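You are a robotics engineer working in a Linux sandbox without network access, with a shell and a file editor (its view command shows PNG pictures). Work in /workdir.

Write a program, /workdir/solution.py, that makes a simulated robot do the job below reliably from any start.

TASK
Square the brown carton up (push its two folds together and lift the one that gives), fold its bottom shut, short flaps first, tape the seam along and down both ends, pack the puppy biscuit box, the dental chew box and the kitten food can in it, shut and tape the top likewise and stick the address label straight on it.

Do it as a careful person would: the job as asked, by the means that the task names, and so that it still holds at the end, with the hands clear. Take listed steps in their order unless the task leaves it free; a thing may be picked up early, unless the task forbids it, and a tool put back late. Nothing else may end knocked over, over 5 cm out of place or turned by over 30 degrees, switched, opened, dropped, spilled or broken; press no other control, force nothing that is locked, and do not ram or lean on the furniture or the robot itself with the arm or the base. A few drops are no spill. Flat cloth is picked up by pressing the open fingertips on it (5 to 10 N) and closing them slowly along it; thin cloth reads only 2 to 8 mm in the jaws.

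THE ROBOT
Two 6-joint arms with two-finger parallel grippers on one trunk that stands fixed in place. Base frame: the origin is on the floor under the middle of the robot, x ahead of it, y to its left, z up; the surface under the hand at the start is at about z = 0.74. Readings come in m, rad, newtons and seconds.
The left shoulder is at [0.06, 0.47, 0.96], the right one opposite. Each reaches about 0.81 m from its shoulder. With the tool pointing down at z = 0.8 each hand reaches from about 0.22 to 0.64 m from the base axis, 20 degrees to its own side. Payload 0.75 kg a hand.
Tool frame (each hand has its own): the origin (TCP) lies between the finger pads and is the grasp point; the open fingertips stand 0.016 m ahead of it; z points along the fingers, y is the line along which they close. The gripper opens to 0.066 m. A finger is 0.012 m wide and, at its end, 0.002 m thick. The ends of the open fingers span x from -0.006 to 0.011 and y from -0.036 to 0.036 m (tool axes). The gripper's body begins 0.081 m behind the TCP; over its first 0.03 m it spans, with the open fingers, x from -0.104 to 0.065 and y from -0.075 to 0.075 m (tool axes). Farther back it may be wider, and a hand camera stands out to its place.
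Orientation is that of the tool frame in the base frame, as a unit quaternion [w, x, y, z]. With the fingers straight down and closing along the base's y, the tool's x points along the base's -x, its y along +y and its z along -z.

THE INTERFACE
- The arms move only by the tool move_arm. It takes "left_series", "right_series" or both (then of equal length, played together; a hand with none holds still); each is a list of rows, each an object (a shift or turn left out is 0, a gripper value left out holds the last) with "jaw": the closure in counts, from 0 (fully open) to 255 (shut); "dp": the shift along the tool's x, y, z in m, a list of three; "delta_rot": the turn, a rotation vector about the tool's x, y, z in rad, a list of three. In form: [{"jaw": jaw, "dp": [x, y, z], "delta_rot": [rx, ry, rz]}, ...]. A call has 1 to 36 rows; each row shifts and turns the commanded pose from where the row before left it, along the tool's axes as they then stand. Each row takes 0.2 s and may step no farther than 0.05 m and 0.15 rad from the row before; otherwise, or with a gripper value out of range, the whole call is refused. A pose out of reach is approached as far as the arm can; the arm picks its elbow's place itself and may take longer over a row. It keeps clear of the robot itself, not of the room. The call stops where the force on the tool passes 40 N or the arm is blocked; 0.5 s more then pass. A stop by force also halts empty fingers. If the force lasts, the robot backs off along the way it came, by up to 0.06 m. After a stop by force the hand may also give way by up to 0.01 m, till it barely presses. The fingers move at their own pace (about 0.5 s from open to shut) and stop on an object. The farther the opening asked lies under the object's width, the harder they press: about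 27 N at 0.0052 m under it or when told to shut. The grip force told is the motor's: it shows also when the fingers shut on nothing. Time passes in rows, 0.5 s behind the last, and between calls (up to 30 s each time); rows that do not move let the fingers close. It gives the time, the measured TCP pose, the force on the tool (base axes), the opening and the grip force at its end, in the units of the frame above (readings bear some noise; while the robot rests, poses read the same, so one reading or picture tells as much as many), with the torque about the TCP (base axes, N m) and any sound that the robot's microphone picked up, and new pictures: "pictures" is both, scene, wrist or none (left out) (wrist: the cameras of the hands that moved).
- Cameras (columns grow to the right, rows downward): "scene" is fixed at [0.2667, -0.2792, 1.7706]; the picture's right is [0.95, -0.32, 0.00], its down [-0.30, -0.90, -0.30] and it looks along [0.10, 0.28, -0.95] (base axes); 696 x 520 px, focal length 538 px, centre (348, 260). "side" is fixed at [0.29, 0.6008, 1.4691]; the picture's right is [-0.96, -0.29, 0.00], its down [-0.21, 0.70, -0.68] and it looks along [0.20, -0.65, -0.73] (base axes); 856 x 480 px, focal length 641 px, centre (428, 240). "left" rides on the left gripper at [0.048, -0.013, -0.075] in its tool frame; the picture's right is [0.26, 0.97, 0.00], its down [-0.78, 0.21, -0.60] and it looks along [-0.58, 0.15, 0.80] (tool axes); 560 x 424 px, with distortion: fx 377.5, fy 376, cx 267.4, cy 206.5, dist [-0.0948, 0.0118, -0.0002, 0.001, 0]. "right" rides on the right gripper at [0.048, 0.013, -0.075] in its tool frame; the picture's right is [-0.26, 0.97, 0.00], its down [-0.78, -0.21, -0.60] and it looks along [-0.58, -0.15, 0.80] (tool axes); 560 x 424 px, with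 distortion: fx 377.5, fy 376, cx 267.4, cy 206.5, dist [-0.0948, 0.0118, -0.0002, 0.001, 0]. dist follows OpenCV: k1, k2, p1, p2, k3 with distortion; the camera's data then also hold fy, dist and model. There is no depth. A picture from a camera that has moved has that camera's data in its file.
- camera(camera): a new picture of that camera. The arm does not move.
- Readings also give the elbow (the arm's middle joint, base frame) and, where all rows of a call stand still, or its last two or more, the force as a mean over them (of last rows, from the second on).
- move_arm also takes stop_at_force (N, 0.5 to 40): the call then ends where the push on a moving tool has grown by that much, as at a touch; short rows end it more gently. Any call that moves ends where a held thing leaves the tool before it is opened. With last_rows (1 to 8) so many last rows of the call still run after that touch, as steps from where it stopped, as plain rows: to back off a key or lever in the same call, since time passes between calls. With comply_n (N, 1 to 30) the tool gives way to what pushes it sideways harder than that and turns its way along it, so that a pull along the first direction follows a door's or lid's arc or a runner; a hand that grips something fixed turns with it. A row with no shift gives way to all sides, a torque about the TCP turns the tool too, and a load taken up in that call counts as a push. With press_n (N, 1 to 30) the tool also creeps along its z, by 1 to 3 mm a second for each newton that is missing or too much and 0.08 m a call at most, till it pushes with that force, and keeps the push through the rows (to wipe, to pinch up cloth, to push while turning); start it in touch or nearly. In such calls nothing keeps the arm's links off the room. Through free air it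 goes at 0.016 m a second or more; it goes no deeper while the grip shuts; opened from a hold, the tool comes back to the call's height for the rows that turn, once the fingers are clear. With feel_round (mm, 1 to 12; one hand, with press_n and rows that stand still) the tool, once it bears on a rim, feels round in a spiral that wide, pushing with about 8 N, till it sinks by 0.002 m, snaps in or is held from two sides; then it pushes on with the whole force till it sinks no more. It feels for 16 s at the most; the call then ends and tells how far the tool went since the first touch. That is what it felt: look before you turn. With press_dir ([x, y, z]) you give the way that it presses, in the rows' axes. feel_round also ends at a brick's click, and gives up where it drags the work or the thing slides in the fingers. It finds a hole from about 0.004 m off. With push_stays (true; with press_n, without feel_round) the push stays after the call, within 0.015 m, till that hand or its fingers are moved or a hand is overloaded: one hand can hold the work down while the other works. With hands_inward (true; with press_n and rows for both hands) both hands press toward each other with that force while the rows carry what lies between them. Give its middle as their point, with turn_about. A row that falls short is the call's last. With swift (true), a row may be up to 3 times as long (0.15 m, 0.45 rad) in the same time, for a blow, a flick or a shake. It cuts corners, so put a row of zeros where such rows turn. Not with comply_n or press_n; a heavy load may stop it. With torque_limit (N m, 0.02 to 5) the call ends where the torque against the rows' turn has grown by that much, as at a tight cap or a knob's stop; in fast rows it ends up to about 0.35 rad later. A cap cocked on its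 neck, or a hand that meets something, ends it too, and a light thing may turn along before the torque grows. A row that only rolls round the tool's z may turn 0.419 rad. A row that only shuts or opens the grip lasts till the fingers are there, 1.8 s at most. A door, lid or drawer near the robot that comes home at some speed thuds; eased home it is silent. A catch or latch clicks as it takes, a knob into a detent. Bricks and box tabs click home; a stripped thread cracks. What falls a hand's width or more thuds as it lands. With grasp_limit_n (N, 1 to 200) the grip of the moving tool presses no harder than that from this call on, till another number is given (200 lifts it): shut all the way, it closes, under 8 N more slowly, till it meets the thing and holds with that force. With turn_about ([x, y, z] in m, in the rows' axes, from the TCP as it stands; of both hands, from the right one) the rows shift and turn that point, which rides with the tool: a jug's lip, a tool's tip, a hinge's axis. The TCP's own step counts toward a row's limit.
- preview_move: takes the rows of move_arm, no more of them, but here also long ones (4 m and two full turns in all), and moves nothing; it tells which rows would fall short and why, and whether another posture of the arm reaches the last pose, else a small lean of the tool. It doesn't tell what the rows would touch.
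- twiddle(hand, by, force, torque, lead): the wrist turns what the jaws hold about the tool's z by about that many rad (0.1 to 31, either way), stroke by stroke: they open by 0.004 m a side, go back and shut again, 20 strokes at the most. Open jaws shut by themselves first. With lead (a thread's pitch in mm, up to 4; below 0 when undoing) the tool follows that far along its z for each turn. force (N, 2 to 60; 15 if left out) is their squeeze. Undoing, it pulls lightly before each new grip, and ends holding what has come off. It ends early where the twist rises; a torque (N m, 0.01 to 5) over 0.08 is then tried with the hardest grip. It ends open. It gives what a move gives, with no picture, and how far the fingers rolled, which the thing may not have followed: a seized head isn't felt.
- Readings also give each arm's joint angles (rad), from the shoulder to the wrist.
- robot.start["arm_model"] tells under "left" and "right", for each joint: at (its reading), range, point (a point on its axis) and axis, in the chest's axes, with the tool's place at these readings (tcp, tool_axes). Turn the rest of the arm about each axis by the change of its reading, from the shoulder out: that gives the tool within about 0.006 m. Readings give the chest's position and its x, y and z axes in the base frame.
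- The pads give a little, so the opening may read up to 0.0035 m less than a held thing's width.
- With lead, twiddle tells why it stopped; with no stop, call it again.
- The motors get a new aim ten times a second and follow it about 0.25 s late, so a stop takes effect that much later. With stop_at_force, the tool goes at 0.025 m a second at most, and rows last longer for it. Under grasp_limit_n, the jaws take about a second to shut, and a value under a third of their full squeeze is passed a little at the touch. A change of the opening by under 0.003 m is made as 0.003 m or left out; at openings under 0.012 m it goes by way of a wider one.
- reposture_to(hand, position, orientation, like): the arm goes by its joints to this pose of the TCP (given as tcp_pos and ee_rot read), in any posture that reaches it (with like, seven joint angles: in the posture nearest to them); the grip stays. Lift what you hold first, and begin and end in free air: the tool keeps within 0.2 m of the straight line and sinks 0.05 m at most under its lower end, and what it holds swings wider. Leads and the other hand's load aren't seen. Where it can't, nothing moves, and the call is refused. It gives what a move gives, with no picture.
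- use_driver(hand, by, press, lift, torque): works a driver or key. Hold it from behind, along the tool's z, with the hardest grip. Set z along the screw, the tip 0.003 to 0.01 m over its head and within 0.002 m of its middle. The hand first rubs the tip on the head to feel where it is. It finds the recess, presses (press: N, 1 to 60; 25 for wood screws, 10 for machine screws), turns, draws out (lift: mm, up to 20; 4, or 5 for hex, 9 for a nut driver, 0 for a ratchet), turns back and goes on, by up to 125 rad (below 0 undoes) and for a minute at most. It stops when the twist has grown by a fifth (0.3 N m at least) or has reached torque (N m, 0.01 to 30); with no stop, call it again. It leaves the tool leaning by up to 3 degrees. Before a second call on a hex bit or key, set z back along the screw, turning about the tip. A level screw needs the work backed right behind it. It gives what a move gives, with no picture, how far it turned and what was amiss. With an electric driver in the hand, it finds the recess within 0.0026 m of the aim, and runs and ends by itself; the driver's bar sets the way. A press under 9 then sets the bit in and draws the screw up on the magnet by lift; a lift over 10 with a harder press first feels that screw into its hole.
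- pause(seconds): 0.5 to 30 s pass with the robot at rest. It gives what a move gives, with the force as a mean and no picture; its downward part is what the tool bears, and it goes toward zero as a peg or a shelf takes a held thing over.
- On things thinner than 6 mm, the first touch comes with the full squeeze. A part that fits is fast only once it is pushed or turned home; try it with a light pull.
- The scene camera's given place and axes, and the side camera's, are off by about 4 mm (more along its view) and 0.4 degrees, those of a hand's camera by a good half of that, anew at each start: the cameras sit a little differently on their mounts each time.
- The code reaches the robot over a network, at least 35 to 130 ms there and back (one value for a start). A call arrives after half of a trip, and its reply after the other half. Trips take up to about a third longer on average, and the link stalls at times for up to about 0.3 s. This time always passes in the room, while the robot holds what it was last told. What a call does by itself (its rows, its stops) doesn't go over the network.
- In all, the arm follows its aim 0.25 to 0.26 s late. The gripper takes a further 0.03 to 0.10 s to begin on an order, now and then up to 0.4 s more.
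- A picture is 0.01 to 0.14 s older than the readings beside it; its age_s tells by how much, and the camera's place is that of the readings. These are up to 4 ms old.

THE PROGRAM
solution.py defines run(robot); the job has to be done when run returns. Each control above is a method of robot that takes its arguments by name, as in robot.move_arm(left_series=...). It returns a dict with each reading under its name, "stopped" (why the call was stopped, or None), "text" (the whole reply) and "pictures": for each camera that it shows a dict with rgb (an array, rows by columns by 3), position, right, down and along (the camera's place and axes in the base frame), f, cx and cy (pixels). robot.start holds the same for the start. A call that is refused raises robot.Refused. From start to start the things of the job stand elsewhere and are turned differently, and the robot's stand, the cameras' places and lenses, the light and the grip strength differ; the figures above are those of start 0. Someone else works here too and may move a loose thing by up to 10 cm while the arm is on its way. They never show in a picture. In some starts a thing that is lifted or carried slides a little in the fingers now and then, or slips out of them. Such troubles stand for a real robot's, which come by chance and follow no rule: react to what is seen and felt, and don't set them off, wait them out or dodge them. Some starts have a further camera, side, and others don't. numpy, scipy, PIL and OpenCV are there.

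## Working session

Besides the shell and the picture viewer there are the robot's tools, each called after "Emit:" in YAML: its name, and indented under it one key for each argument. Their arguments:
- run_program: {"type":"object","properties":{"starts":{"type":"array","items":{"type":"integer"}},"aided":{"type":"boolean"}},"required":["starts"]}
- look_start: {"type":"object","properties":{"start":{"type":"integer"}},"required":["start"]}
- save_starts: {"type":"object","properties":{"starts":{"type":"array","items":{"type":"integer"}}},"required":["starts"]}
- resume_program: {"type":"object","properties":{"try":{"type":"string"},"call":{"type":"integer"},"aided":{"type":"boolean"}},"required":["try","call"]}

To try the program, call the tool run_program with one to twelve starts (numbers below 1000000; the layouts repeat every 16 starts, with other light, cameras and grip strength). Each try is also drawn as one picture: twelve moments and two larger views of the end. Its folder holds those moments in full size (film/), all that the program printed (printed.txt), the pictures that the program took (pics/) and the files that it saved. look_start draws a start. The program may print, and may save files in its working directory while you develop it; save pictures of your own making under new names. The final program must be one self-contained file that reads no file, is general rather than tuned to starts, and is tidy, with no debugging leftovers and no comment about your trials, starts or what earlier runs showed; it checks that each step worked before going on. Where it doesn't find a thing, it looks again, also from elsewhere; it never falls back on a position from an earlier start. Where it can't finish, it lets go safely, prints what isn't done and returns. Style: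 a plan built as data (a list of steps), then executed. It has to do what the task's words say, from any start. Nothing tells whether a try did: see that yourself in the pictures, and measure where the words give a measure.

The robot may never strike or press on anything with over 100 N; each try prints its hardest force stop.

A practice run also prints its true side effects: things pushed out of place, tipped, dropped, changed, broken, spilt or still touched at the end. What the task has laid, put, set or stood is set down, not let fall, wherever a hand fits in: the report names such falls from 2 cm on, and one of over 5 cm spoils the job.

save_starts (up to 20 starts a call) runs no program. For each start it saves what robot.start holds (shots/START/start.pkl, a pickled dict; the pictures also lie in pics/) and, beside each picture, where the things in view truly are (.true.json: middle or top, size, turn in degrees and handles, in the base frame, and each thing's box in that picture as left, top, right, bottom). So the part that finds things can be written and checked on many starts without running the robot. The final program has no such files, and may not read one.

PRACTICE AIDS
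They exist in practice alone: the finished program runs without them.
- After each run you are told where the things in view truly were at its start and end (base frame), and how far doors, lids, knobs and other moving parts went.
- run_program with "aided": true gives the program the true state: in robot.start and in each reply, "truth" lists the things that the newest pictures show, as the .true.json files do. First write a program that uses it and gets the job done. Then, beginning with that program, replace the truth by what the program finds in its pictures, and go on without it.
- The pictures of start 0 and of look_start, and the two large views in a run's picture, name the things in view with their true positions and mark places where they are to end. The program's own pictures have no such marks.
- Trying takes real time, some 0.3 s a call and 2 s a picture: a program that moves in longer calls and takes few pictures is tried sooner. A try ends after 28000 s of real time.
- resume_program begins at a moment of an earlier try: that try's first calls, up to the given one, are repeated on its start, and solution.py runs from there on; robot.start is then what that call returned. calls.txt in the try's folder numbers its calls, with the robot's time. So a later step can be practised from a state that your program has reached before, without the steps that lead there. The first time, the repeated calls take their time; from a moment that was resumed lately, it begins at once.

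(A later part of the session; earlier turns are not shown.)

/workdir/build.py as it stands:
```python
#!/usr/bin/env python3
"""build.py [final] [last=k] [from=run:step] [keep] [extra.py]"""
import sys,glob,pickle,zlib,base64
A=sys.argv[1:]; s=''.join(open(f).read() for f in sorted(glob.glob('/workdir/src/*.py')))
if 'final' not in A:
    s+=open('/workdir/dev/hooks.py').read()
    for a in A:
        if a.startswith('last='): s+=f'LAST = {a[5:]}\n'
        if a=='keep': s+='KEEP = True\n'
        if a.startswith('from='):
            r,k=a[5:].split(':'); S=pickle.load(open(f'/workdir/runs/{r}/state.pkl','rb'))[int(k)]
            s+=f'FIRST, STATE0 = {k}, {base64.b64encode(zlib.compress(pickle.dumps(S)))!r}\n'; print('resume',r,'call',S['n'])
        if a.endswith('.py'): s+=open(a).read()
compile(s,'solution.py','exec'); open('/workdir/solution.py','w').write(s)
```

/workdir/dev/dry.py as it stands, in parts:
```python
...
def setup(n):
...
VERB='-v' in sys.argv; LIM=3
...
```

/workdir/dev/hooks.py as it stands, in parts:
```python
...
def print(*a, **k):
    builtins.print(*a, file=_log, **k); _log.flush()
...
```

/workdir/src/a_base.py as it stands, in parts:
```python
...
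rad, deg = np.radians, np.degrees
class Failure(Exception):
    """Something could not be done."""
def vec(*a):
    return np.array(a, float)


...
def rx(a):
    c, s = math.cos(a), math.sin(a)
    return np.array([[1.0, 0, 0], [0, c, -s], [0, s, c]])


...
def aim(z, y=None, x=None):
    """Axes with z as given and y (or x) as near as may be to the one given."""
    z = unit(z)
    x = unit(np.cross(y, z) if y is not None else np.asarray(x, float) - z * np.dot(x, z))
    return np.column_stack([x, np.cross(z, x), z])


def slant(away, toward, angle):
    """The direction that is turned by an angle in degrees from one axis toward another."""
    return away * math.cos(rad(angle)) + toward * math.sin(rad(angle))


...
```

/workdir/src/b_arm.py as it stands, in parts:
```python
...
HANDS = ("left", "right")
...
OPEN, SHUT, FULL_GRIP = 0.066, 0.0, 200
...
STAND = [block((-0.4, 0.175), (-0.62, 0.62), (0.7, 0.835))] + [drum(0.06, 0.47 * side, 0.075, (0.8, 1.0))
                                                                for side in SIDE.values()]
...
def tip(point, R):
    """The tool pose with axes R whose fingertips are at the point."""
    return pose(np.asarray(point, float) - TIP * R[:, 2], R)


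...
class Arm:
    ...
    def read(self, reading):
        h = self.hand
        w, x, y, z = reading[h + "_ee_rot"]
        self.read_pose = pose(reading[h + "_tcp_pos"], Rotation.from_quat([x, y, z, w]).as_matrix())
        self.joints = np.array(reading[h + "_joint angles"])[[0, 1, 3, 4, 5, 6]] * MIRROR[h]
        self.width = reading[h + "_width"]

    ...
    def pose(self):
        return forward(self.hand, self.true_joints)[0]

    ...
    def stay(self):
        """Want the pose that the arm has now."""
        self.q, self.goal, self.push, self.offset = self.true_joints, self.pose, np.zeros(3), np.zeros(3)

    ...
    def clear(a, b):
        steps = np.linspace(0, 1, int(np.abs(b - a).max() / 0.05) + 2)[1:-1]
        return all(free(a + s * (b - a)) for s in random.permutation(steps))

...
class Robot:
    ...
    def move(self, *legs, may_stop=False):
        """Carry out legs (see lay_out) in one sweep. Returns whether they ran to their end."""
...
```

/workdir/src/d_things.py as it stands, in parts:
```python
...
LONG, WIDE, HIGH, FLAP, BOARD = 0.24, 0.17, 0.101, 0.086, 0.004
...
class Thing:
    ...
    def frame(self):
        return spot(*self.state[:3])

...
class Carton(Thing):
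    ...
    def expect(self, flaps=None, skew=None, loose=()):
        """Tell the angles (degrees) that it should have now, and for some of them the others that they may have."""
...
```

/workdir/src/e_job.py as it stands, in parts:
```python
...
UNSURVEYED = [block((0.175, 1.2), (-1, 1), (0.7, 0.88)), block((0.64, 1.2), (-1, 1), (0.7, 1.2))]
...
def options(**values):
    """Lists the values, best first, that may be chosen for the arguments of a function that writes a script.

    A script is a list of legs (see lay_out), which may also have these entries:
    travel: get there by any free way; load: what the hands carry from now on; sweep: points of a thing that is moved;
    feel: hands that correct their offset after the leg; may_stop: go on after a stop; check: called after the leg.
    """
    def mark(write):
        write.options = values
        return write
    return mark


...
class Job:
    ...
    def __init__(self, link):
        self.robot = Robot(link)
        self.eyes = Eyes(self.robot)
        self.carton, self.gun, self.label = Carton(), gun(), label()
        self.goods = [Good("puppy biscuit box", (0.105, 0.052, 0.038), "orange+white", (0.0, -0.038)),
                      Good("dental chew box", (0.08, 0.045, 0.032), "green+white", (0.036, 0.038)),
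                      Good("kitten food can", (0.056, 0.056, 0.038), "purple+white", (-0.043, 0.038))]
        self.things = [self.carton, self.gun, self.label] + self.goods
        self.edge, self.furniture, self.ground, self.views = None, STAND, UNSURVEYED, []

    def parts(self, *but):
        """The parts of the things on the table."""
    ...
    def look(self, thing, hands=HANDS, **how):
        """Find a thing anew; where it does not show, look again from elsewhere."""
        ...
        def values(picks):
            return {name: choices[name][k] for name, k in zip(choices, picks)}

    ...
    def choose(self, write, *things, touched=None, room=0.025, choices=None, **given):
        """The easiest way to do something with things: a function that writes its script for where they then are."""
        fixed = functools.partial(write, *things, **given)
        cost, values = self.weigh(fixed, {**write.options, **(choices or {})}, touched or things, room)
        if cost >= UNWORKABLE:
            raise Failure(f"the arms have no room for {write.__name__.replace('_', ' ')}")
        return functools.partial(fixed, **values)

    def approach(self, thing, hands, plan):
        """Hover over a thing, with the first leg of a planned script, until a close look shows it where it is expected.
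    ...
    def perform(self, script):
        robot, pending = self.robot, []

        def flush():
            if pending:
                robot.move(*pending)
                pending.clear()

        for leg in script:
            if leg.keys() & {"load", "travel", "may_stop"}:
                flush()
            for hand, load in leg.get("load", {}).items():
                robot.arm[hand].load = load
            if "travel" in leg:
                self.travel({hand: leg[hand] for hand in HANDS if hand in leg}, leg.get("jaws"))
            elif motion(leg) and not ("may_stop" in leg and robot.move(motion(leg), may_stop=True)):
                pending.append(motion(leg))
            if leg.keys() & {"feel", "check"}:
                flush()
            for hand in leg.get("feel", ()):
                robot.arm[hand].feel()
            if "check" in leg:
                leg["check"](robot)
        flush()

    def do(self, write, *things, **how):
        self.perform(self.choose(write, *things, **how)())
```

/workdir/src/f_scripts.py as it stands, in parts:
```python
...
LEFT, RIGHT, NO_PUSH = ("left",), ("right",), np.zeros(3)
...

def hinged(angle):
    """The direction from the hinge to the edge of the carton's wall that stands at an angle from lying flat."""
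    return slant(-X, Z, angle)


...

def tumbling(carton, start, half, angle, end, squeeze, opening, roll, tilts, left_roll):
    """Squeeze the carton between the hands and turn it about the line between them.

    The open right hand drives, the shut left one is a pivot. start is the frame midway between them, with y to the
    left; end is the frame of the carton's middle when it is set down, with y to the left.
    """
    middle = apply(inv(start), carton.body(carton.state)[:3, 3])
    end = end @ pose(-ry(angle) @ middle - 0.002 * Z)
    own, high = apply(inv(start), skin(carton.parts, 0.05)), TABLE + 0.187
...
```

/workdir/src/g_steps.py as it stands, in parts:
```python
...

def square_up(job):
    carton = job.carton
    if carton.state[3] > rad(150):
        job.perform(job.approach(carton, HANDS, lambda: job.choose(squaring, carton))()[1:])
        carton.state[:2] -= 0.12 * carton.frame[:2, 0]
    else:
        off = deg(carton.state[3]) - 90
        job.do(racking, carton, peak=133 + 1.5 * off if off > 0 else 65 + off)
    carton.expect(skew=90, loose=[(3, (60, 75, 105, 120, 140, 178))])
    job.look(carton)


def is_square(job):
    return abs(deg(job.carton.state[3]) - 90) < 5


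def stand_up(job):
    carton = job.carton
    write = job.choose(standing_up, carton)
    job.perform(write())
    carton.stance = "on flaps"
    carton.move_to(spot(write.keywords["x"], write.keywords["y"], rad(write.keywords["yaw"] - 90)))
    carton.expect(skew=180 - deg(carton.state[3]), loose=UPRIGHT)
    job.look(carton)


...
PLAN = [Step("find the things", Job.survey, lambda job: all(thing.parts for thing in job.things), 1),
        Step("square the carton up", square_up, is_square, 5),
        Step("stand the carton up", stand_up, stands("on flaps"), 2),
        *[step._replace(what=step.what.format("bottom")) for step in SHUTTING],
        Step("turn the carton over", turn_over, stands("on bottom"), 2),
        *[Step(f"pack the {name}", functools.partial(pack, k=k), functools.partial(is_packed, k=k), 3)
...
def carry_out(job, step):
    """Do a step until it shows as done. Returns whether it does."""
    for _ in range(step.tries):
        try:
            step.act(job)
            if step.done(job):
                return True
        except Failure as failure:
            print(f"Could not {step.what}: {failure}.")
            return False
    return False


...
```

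```bash
cd /workdir; python3 - <<'E'
s=open('/workdir/src/f_scripts.py').read()
i=s.index('def hinged(angle):'); j=s.index('def tumbling(')
s=s[:i]+'''@options(along=(0, 0.02, -0.02, 0.035, -0.035), left_tilt=(0, 15, 30), right_tilt=(0, 15, -15), left_roll=(1, -1),
         right_roll=(1, -1), slide=(0.12, 0.09, 0.14, 0.06, 0.03, 0))
def squaring(carton, bite, along, left_tilt, right_tilt, left_roll, right_roll, slide):
    """Push the carton's folds together, lift the right one and bend the walls past square, as they spring back.

    The left fingertips bar the lower fold. The open right hand is a fork: one finger pushes the upper fold, at first
    at the height bite, and the other one keeps the carton down. A carton that is nearly square needs no bar.
    """
    F, now = carton.frame, 180 - deg(carton.state[3])
    ahead, fork, lean = F[:3, 0], 0.04, rad(22)
    flat, barred = now < 5, now < 80
    now = 2 if flat else now

    def axes(lean, tilt, roll):
        z = rx(-rad(tilt)) @ slant(-Z, X, lean)
        return aim(z, x=roll * np.cross(Z, z))

    def slid(angle):
        return -barred * np.interp(angle, (max(now, 30), max(now + 8, 72)), (0, slide))

    def left(angle, out=0.0, up=0.0):
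        return F @ tip([LONG / 2 + 0.002 + slid(angle) + out, along, 0.001 + up],
                       axes(-np.interp(angle, (45, 78), (25, 44)), left_tilt, left_roll))

    def right(angle, out=0.0, up=0.0):
        depth = np.interp(angle, (20, 45), (0.014 - bite, fork * math.sin(lean)))
        fold = vec(slid(angle) - LONG / 2, along, 2 * BOARD) + WIDE * slant(-X, Z, angle)
        under = depth * min(1 / math.tan(rad(angle)), math.tan(lean)) - BOARD * math.sin(rad(angle))
        R = rx(-rad(right_tilt)) @ aim(slant(-Z, X, deg(lean)), y=right_roll * X)
        return F @ tip(fold + vec(under - out, 0, up - depth) + right_roll * fork / 2 * R[:, 1], R)

    def both(angle, out=0.0, up=0.0, **more):
        return dict(dict(left=left(angle, out, up)) if barred else {}, right=right(angle, out, up), **more)

    def squeezing(angle, **more):
        across = np.interp(angle, (2, 8, 20, 40, 70), (12, 16, 10, 5, 3)) * ahead
        down = np.interp(angle, (30, 45, 80, 92), (0, 1.5, 3, 7))
        return both(angle, push=dict(left=-barred * (across + 2 * Z), right=across - down * Z),
                    speed=0.005 if angle < 35 else 0.008, **more)

    def lifted(robot):
        if not 0 < (robot.right.miss - robot.left.miss) @ ahead < 0.025:
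            raise Failure("the carton's fold did not come up")

    touching = dict(left=left(now, 0.008), push=dict(left=-3 * Z), speed=0.005, feel=LEFT) if barred else {}
    if flat:
        touching.update(right=right(2, 0.011, 0.001 - bite), push=dict.fromkeys(HANDS, -3 * Z), feel=HANDS)
    letting_down = [both(2, push=dict(left=-5 * ahead, right=5 * ahead), speed=0.008),
                    both(2, 0.012, 0.002, push=dict(left=NO_PUSH, right=NO_PUSH), speed=0.005)]
    return [both(now, 0.012, 0.08, travel=True, jaws=dict(left=OPEN, right=OPEN)),
            both(now, 0.009, 0.06, jaws=dict(left=SHUT, right=fork), dwell=2),
            both(now, 0.009, 0.02, speed=0.012, feel=HANDS),
            touching, dict(dwell=1, feel=HANDS),
            dict(right=right(now, 0.011), push=dict(right=NO_PUSH), speed=0.004),
            both(now, 0.001, speed=0.003),
            squeezing(now, dwell=1),
            *[squeezing(angle) for angle in (8, 14, 20) if angle > now],
            *[squeezing(30, check=lifted, otherwise=letting_down)] * flat,
            *[squeezing(angle) for angle in (40, 50, 60, 72, 82, 92) if angle > now],
            dict(right=right(97), push=dict(left=NO_PUSH, right=1.5 * ahead - 9 * Z), speed=0.008),
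            dict(left=[left(92) @ pose(-0.04 * Z), left(92, up=0.1) @ pose(-0.14 * Z)]) if barred else {},
            dict(right=[right(angle) for angle in (105, 115, 124, 133)], push=dict(right=ahead - 6 * Z), speed=0.008,
                 dwell=8),
            dict(right=[right(angle) for angle in (122, 110, 98, 88)], push=dict(right=-Z), speed=0.008),
            dict(right=right(84, 0.01, 0.06), push=dict(right=NO_PUSH), speed=0.015)]


'''+s[j:]
open('/workdir/src/f_scripts.py','w').write(s)

s=open('/workdir/src/e_job.py').read()
s=s.replace('''            if "check" in leg:
                leg["check"](robot)
''','''            try:
                leg.get("check", bool)(robot)
            except Failure:
                self.perform(leg.get("otherwise", []))
                raise
''')
s=s.replace('''    feel: hands that correct their offset after the leg; may_stop: go on after a stop; check: called after the leg.
''','''    feel: hands that correct their offset after the leg; may_stop: go on after a stop; check: called after the leg;
    otherwise: the legs that back out where the check fails.
''')
open('/workdir/src/e_job.py','w').write(s)

s=open('/workdir/src/g_steps.py').read()
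i=s.index('def square_up(job):'); j=s.index('def stand_up(')
s=s[:i]+'''def square_up(job):
    carton, bite = job.carton, next(job.bites)
    write = job.approach(carton, HANDS, lambda: job.choose(squaring, carton, bite=bite))
    barred = carton.state[3] > rad(100)
    carton.expect(loose=[(3, (60, 75, 90, 105, 120, 140, 160, 178))])
    job.perform(write()[1:])
    carton.state[:2] -= barred * write.keywords["slide"] * carton.frame[:2, 0]
    carton.state[3] = rad(90)
    job.look(carton)


def is_square(job):
    return abs(deg(job.carton.state[3]) - 90) < 6


'''+s[j:]
s=s.replace('''            print(f"Could not {step.what}: {failure}.")
            return False
''','''            print(f"Trouble, trying to {step.what}: {failure}.")
            try:
                job.back_off()
                job.look(job.carton)
            except Failure as failure:
                print(f"Could not recover: {failure}.")
                return False
''')
open('/workdir/src/g_steps.py','w').write(s)
s=open('/workdir/src/e_job.py').read()
s=s.replace('''        self.edge, self.furniture, self.ground, self.views = None, STAND, UNSURVEYED, []
''','''        self.edge, self.furniture, self.ground, self.views = None, STAND, UNSURVEYED, []
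        self.bites = itertools.cycle((0.0085, 0.007, 0.01))
''')
s=s.replace('''    def do(self, write, *things, **how):''','''    def back_off(self):
        """Stop pushing and draw the hands up."""
        for arm in self.robot.arm.values():
            arm.stay()
        self.robot.move(dict(dwell=1), dict(left=0.06 * Z, right=0.06 * Z, speed=0.012), may_stop=True)

    def do(self, write, *things, **how):''')
open('/workdir/src/e_job.py','w').write(s)
E
cat > /tmp/a.py <<'E'
import sys; sys.argv=['x']; __name__='x'
exec(open('/workdir/dev/dry.py').read()); VERB=True; LIM=2
for n in range(16):
    m,job=setup(n); OUT.clear()
    try: PLAN[1].act(job)
    except Failure as e: print('FAIL',e)
    print(n,*OUT)
E
python3 /tmp/a.py
```

```text
Traceback (most recent call last):
  File "/tmp/a.py", line 5, in <module>
    try: PLAN[1].act(job)
         ~~~~~~~~~~~^^^^^
  File "/workdir/src/g_steps.py", line 43, in square_up
    write = job.approach(carton, HANDS, lambda: job.choose(squaring, carton, bite=bite))
  File "/workdir/src/e_job.py", line 205, in approach
    write, expected = plan(), thing.frame
                      ~~~~^^
  File "/workdir/src/g_steps.py", line 43, in <lambda>
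    write = job.approach(carton, HANDS, lambda: job.choose(squaring, carton, bite=bite))
                                                ~~~~~~~~~~^^^^^^^^^^^^^^^^^^^^^^^^^^^^^
  File "/workdir/src/e_job.py", line 194, in choose
    cost, values = self.weigh(fixed, {**write.options, **(choices or {})}, touched or things, room)
                   ~~~~~~~~~~^^^^^^^^^^^^^^^^^^^^^^^^^^^^^^^^^^^^^^^^^^^^^^^^^^^^^^^^^^^^^^^^^^^^^^
  File "<string>", line 30, in w
  File "/workdir/src/e_job.py", line 179, in weigh
    best, start, leaps = better(None, (0,) * len(counts)), None, 0
                         ~~~~~~^^^^^^^^^^^^^^^^^^^^^^^^^^
  File "/workdir/src/e_job.py", line 176, in better
    costs[picks] = liking + self.strain(write(**values(picks)), touched, room, bar - liking)
                                        ~~~~~^^^^^^^^^^^^^^^^^
  File "/workdir/src/f_scripts.py", line 70, in squaring
    touching = dict(left=left(now, 0.008), push=dict(left=-3 * Z), speed=0.005, feel=LEFT) if barred else {}
                         ~~~~^^^^^^^^^^^^
  File "/workdir/src/f_scripts.py", line 47, in left
    return F @ tip([LONG / 2 + 0.002 + slid(angle) + out, along, 0.001 + up],
                                       ~~~~^^^^^^^
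  File "/workdir/src/f_scripts.py", line 44, in slid
    return -barred * np.interp(angle, (max(now, 30), max(now + 8, 72)), (0, slide))
           ^^^^^^^
TypeError: The numpy boolean negative, the `-` operator, is not supported, use the `~` operator or the logical_not function instead.
```

```bash
cd /workdir; sed -i 's/F, now = carton.frame, 180 - deg(carton.state\[3\])/F, now = carton.frame, 180 - math.degrees(carton.state[3])/' src/f_scripts.py; python3 /tmp/a.py
```

```text
0 squaring=0.5[along:0.035 right_til:15 left_roll:-1 slide:0.09]
1 squaring=0.8[along:0.035 left_tilt:15 right_til:15 left_roll:-1]
2 squaring=2.8[along:0.035 right_til:15]
        l-q1 0.058@15(15-17); l-tips-dental  -0.002@3(3-11); l-body-dental  0.006@14(14-14) /23
       
3 squaring=0.4[left_tilt:15 slide:0.09]
FAIL the arms have no room for squaring
4 squaring=4215.3[along:0.035 right_til:15 left_roll:-1 slide:0.14]
        r-tips-tape gu -0.018@3(2-8); r-body-tape gu 0.006@3(3-3); l-tips-puppy b 0.002@3(3-3); l-body-puppy b 0.008@13(13-13) /23
       
5 squaring=0.4[along:0.035 right_til:15 left_roll:-1 slide:0.09]
6 squaring=1.8[along:0.035]
7 squaring=0.4[along:0.035 left_roll:-1 slide:0.09]
8 squaring=0.8[along:0.035 right_til:15 slide:0.09]
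9 squaring=0.4[along:0.02 right_til:15 left_roll:-1 slide:0.09]
10 squaring=0.7[along:0.035 left_tilt:15 right_til:15]
11 squaring=0.6[along:0.035 left_roll:-1]
12 squaring=1.2[along:0.02]
13 squaring=0.5[along:0.035]
14 squaring=1.2[along:-0.02 right_til:-15 slide:0.06]
15 squaring=2.2[along:0.035 left_tilt:15]
        l-body-kitten  0.005@3(3-12); l-q1 0.117@15(15-17); l-table 0.009@16(16-17) /23
       
```

```bash
cd /workdir; ./build.py last=2
```

```text
(no output)
```

Emit:
run_program:
  starts: [0,2,3,7]
  aided: true

```text
start 0: the program ran to its end; ended at 220 s after 101 calls; force stops 0; side effects: none; picture: runs/091_start0/film.png
truly, at the start (base frame, m): brown carton middle [0.46, -0.113, 0.742], turned -90.0 degrees; puppy biscuit box middle [0.445, 0.137, 0.759], turned -86.0 degrees; brown carton inside top [0.415, -0.113, 0.828], turned -90.0 degrees; dental chew box middle [0.316, 0.192, 0.756], turned 68.0 degrees; kitten food can middle [0.369, 0.095, 0.759], turned -88.0 degrees; address label middle [0.575, 0.147, 0.815], turned -90.0 degrees; brown carton left bottom flap middle [0.37, -0.077, 0.749], turned to 0.0 degrees (shut 90.0, open 0.0); brown carton front bottom flap middle [0.366, -0.113, 0.742], turned to 0.0 degrees (shut 90.0, open 0.0); brown carton left wall middle [0.46, -0.077, 0.749], turned to 2.0 degrees (shut 90.0, open 0.0); orange ball middle [0.327, 0.301, 0.762], turned -90.0 degrees; brown carton back bottom flap middle [0.366, -0.282, 0.752], turned to 0.0 degrees (shut 90.0, open 0.0); blue ball middle [0.389, 0.301, 0.762], turned -90.0 degrees; brown carton back wall middle [0.46, -0.282, 0.752], turned to 178.0 degrees (shut 90.0, open 0.0); brown carton left top flap middle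 [0.55, -0.077, 0.749], turned to 0.0 degrees (shut 90.0, open 0.0); brown carton front top flap middle [0.554, -0.113, 0.742], turned to 0.0 degrees (shut 90.0, open 0.0); thumb nut middle [0.47, 0.27, 0.747], turned -90.0 degrees
truly, at the end (base frame, m): brown carton middle [0.319, -0.15, 0.876], turned -89.0 degrees; puppy biscuit box middle [0.445, 0.137, 0.759], turned -86.0 degrees; brown carton inside top [0.406, -0.148, 0.921], turned -89.0 degrees; dental chew box middle [0.316, 0.192, 0.756], turned 68.0 degrees; kitten food can middle [0.369, 0.095, 0.759], turned -88.0 degrees; address label middle [0.575, 0.147, 0.815], turned -90.0 degrees; brown carton left bottom flap middle [0.403, -0.038, 0.966], turned to -0.0 degrees (shut 90.0, open 0.0); brown carton front bottom flap middle [0.32, -0.15, 0.97], turned to 0.7 degrees (shut 90.0, open 0.0); brown carton right bottom flap middle [0.408, -0.283, 0.966], turned to -1.2 degrees (shut 90.0, open 0.0); brown carton left wall middle [0.403, -0.038, 0.876], turned to 81.6 degrees (shut 90.0, open 0.0); brown carton right wall middle [0.408, -0.282, 0.876], turned to 81.6 degrees (shut 90.0, open 0.0); brown carton back bottom flap middle [0.491, -0.171, 0.97], turned to 0.3 degrees (shut 90.0, open 0.0); brown carton back wall middle [0.492, -0.171, 0.876], turned to 98.4 degrees (shut 90.0, open 0.0); brown carton left top flap middle [0.403, -0.038, 0.787], turned to 0.0 degrees (shut 90.0, open 0.0); brown carton right top flap middle [0.408, -0.282, 0.787], turned to -0.1 degrees (shut 90.0, open 0.0); brown carton front top flap middle [0.32, -0.15, 0.783], turned to 0.5 degrees (shut 90.0, open 0.0)
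truly, parts that move: brown carton left bottom flap turns from 90 (shut) to 0 (open) degrees: 0 at the start, 0 to 0 on the way, -0 at the end; brown carton front bottom flap turns from 90 (shut) to 0 (open) degrees: 0 at the start, 0 to 1.2 on the way, 0.7 at the end; brown carton left wall turns from 90 (shut) to 0 (open) degrees: 2 at the start, 2 to 106 on the way, 81.6 at the end; brown carton back bottom flap turns from 90 (shut) to 0 (open) degrees: 0 at the start, 0 to 0.3 on the way, 0.3 at the end; brown carton back wall turns from 90 (shut) to 0 (open) degrees: 178 at the start, 74 to 178 on the way, 98.4 at the end; brown carton left top flap turns from 90 (shut) to 0 (open) degrees: 0 at the start, 0 to 0 on the way, 0 at the end; brown carton front top flap turns from 90 (shut) to 0 (open) degrees: 0 at the start, 0 to 0.5 on the way, 0.5 at the end; brown carton back top flap turns from 90 (shut) to 0 (open) degrees: 0 at the start, 0 to 0.2 on the way, 0.2 at the end

start 2: the program ran to its end; ended at 198 s after 92 calls; force stops 0; side effects: none; picture: runs/091_start2/film.png
truly, at the start (base frame, m): brown carton middle [0.412, -0.149, 0.742], turned -92.0 degrees; puppy biscuit box middle [0.422, 0.121, 0.759], turned 24.0 degrees; brown carton inside top [0.368, -0.147, 0.828], turned -92.0 degrees; dental chew box middle [0.388, 0.031, 0.756], turned -9.0 degrees; kitten food can middle [0.287, 0.036, 0.759], turned -108.0 degrees; address label middle [0.535, 0.052, 0.815], turned -94.0 degrees; brown carton back top flap middle [0.501, -0.321, 0.752], turned to 0.0 degrees (shut 90.0, open 0.0); brown carton back wall middle [0.407, -0.319, 0.752], turned to 178.0 degrees (shut 90.0, open 0.0); blue ball middle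 [0.339, 0.251, 0.762], turned -90.0 degrees; thumb nut middle [0.42, 0.221, 0.747], turned -90.0 degrees; orange ball middle [0.277, 0.251, 0.762], turned -90.0 degrees; brown carton back bottom flap middle [0.314, -0.316, 0.752], turned to 0.0 degrees (shut 90.0, open 0.0); brown carton left bottom flap middle [0.324, -0.111, 0.749], turned to 0.0 degrees (shut 90.0, open 0.0); pompom teaser middle [0.51, 0.217, 0.778], turned -90.0 degrees; label feeder middle [0.561, 0.051, 0.777], turned -94.0 degrees; brown carton left wall middle [0.413, -0.114, 0.749], turned to 2.0 degrees (shut 90.0, open 0.0)
truly, at the end (base frame, m): brown carton middle [0.392, -0.276, 0.742], turned -98.0 degrees; puppy biscuit box middle [0.422, 0.121, 0.759], turned 24.0 degrees; brown carton inside top [0.348, -0.27, 0.828], turned -98.0 degrees; dental chew box middle [0.385, 0.035, 0.756], turned -9.0 degrees; kitten food can middle [0.287, 0.036, 0.759], turned -108.0 degrees; address label middle [0.535, 0.052, 0.815], turned -94.0 degrees; brown carton back bottom flap middle [0.299, -0.259, 0.915], turned to 0.3 degrees (shut 90.0, open 0.0); brown carton back wall middle [0.392, -0.272, 0.915], turned to 88.8 degrees (shut 90.0, open 0.0); brown carton back top flap middle [0.485, -0.285, 0.915], turned to 0.1 degrees (shut 90.0, open 0.0); brown carton left bottom flap middle [0.32, -0.141, 0.829], turned to 0.8 degrees (shut 90.0, open 0.0); brown carton left wall middle [0.409, -0.153, 0.829], turned to 91.2 degrees (shut 90.0, open 0.0); brown carton right bottom flap middle [0.286, -0.382, 0.829], turned to 0.1 degrees (shut 90.0, open 0.0); brown carton left top flap middle [0.498, -0.166, 0.829], turned to 0.5 degrees (shut 90.0, open 0.0)
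truly, parts that move: brown carton back top flap turns from 90 (shut) to 0 (open) degrees: 0 at the start, 0 to 0.1 on the way, 0.1 at the end; brown carton back wall turns from 90 (shut) to 0 (open) degrees: 178 at the start, 45 to 178 on the way, 88.8 at the end; brown carton back bottom flap turns from 90 (shut) to 0 (open) degrees: 0 at the start, 0 to 0.3 on the way, 0.3 at the end; brown carton left bottom flap turns from 90 (shut) to 0 (open) degrees: 0 at the start, 0 to 1 on the way, 0.8 at the end; brown carton left wall turns from 90 (shut) to 0 (open) degrees: 2 at the start, 2 to 135 on the way, 91.2 at the end; brown carton right bottom flap turns from 90 (shut) to 0 (open) degrees: -0 at the start, -0 to 0.1 on the way, 0.1 at the end; brown carton front bottom flap turns from 90 (shut) to 0 (open) degrees: 0 at the start, 0 to 0.3 on the way, 0.1 at the end; brown carton left top flap turns from 90 (shut) to 0 (open) degrees: 0 at the start, 0 to 0.5 on the way, 0.5 at the end

start 3: the program ran to its end; ended at 148 s after 67 calls; force stops 0; side effects: none; picture: runs/091_start3/film.png
truly, at the start (base frame, m): brown carton middle [0.373, -0.189, 0.742], turned -88.0 degrees; puppy biscuit box middle [0.408, 0.07, 0.759], turned -117.0 degrees; brown carton inside top [0.328, -0.191, 0.828], turned -88.0 degrees; dental chew box middle [0.319, 0.175, 0.756], turned -173.0 degrees; kitten food can middle [0.293, 0.07, 0.759], turned -81.0 degrees; address label middle [0.544, 0.124, 0.815], turned -95.0 degrees; blue ball middle [0.339, 0.251, 0.762], turned -90.0 degrees; thumb nut middle [0.42, 0.221, 0.747], turned -90.0 degrees; orange ball middle [0.277, 0.251, 0.762], turned -90.0 degrees; brown carton left bottom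 flap middle [0.281, -0.158, 0.749], turned to 0.0 degrees (shut 90.0, open 0.0); brown carton left wall middle [0.371, -0.154, 0.749], turned to 2.0 degrees (shut 90.0, open 0.0); pompom teaser middle [0.51, 0.217, 0.778], turned -90.0 degrees; brown carton front bottom flap middle [0.279, -0.193, 0.742], turned to 0.0 degrees (shut 90.0, open 0.0); label feeder middle [0.57, 0.121, 0.777], turned -95.0 degrees; ball stand middle [0.308, 0.283, 0.744], turned -90.0 degrees; yellow ball middle [0.339, 0.313, 0.762], turned -90.0 degrees
truly, at the end (base frame, m): brown carton middle [0.378, -0.245, 0.742], turned -73.0 degrees; puppy biscuit box middle [0.408, 0.07, 0.759], turned -117.0 degrees; dental chew box middle [0.319, 0.175, 0.756], turned -173.0 degrees; kitten food can middle [0.293, 0.07, 0.759], turned -81.0 degrees; address label middle [0.544, 0.124, 0.815], turned -95.0 degrees; brown carton back bottom flap middle [0.293, -0.288, 0.915], turned to 0.0 degrees (shut 90.0, open 0.0); brown carton back wall middle [0.383, -0.261, 0.915], turned to 95.7 degrees (shut 90.0, open 0.0); brown carton back top flap middle [0.473, -0.234, 0.914], turned to 0.6 degrees (shut 90.0, open 0.0); brown carton left bottom flap middle [0.259, -0.162, 0.828], turned to 0.0 degrees (shut 90.0, open 0.0); brown carton left wall middle [0.346, -0.136, 0.828], turned to 84.3 degrees (shut 90.0, open 0.0)
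truly, parts that move: brown carton left bottom flap turns from 90 (shut) to 0 (open) degrees: 0 at the start, 0 to 0 on the way, 0 at the end; brown carton left wall turns from 90 (shut) to 0 (open) degrees: 2 at the start, 2 to 133.7 on the way, 84.3 at the end; brown carton front bottom flap turns from 90 (shut) to 0 (open) degrees: 0 at the start, 0 to 0.9 on the way, 0.8 at the end; brown carton back wall turns from 90 (shut) to 0 (open) degrees: 178 at the start, 46.3 to 178 on the way, 95.7 at the end; brown carton back bottom flap turns from 90 (shut) to 0 (open) degrees: 0 at the start, 0 to 0 on the way, 0 at the end; brown carton back top flap turns from 90 (shut) to 0 (open) degrees: 0 at the start, 0 to 0.6 on the way, 0.6 at the end; brown carton left top flap turns from 90 (shut) to 0 (open) degrees: 0 at the start, 0 to 0 on the way, 0 at the end; brown carton front top flap turns from 90 (shut) to 0 (open) degrees: 0 at the start, 0 to 0.1 on the way, 0.1 at the end

start 7: the program ran to its end; ended at 195 s after 94 calls; force stops 0; side effects: none; picture: runs/091_start7/film.png
truly, at the start (base frame, m): brown carton middle [0.444, -0.113, 0.742], turned -96.0 degrees; puppy biscuit box middle [0.48, 0.149, 0.759], turned 88.0 degrees; brown carton inside top [0.4, -0.109, 0.828], turned -96.0 degrees; dental chew box middle [0.335, 0.221, 0.756], turned 1.0 degrees; kitten food can middle [0.356, 0.087, 0.759], turned 114.0 degrees; address label middle [0.595, 0.13, 0.815], turned -105.0 degrees; blue ball middle [0.389, 0.301, 0.762], turned -90.0 degrees; orange ball middle [0.327, 0.301, 0.762], turned -90.0 degrees; brown carton front bottom flap middle [0.351, -0.104, 0.742], turned to 0.0 degrees (shut 90.0, open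 0.0); brown carton left bottom flap middle [0.358, -0.069, 0.749], turned to 0.0 degrees (shut 90.0, open 0.0); brown carton back bottom flap middle [0.335, -0.273, 0.752], turned to 0.0 degrees (shut 90.0, open 0.0); brown carton left wall middle [0.448, -0.078, 0.749], turned to 2.0 degrees (shut 90.0, open 0.0); yellow ball middle [0.389, 0.363, 0.762], turned -90.0 degrees; thumb nut middle [0.47, 0.27, 0.747], turned -90.0 degrees; green ball middle [0.327, 0.363, 0.762], turned -90.0 degrees; ball stand middle [0.358, 0.332, 0.744], turned -90.0 degrees
truly, at the end (base frame, m): brown carton middle [0.425, -0.191, 0.742], turned -99.0 degrees; puppy biscuit box middle [0.48, 0.149, 0.759], turned 88.0 degrees; dental chew box middle [0.335, 0.221, 0.756], turned 1.0 degrees; kitten food can middle [0.356, 0.087, 0.759], turned 114.0 degrees; address label middle [0.595, 0.13, 0.815], turned -105.0 degrees; brown carton back bottom flap middle [0.332, -0.181, 0.915], turned to 0.0 degrees (shut 90.0, open 0.0); brown carton back wall middle [0.425, -0.195, 0.915], turned to 91.6 degrees (shut 90.0, open 0.0); brown carton left bottom flap middle [0.355, -0.059, 0.829], turned to 0.0 degrees (shut 90.0, open 0.0); brown carton back top flap middle [0.517, -0.21, 0.915], turned to 0.0 degrees (shut 90.0, open 0.0); brown carton right bottom flap middle [0.317, -0.299, 0.828], turned to -0.0 degrees (shut 90.0, open 0.0); brown carton left wall middle [0.444, -0.073, 0.829], turned to 88.4 degrees (shut 90.0, open 0.0); brown carton right wall middle [0.406, -0.313, 0.829], turned to 88.4 degrees (shut 90.0, open 0.0)
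truly, parts that move: brown carton front bottom flap turns from 90 (shut) to 0 (open) degrees: 0 at the start, 0 to 0.8 on the way, 0.8 at the end; brown carton left bottom flap turns from 90 (shut) to 0 (open) degrees: 0 at the start, 0 to 0 on the way, 0 at the end; brown carton back bottom flap turns from 90 (shut) to 0 (open) degrees: 0 at the start, 0 to 0 on the way, 0 at the end; brown carton left wall turns from 90 (shut) to 0 (open) degrees: 2 at the start, 2 to 134.7 on the way, 88.4 at the end; brown carton right wall turns from 90 (shut) to 0 (open) degrees: 2 at the start, 2 to 134.7 on the way, 88.4 at the end; brown carton right bottom flap turns from 90 (shut) to 0 (open) degrees: -0 at the start, -0 to -0 on the way, -0 at the end; brown carton back wall turns from 90 (shut) to 0 (open) degrees: 178 at the start, 45.3 to 178 on the way, 91.6 at the end; brown carton right top flap turns from 90 (shut) to 0 (open) degrees: -0 at the start, -0 to -0 on the way, -0 at the end
```

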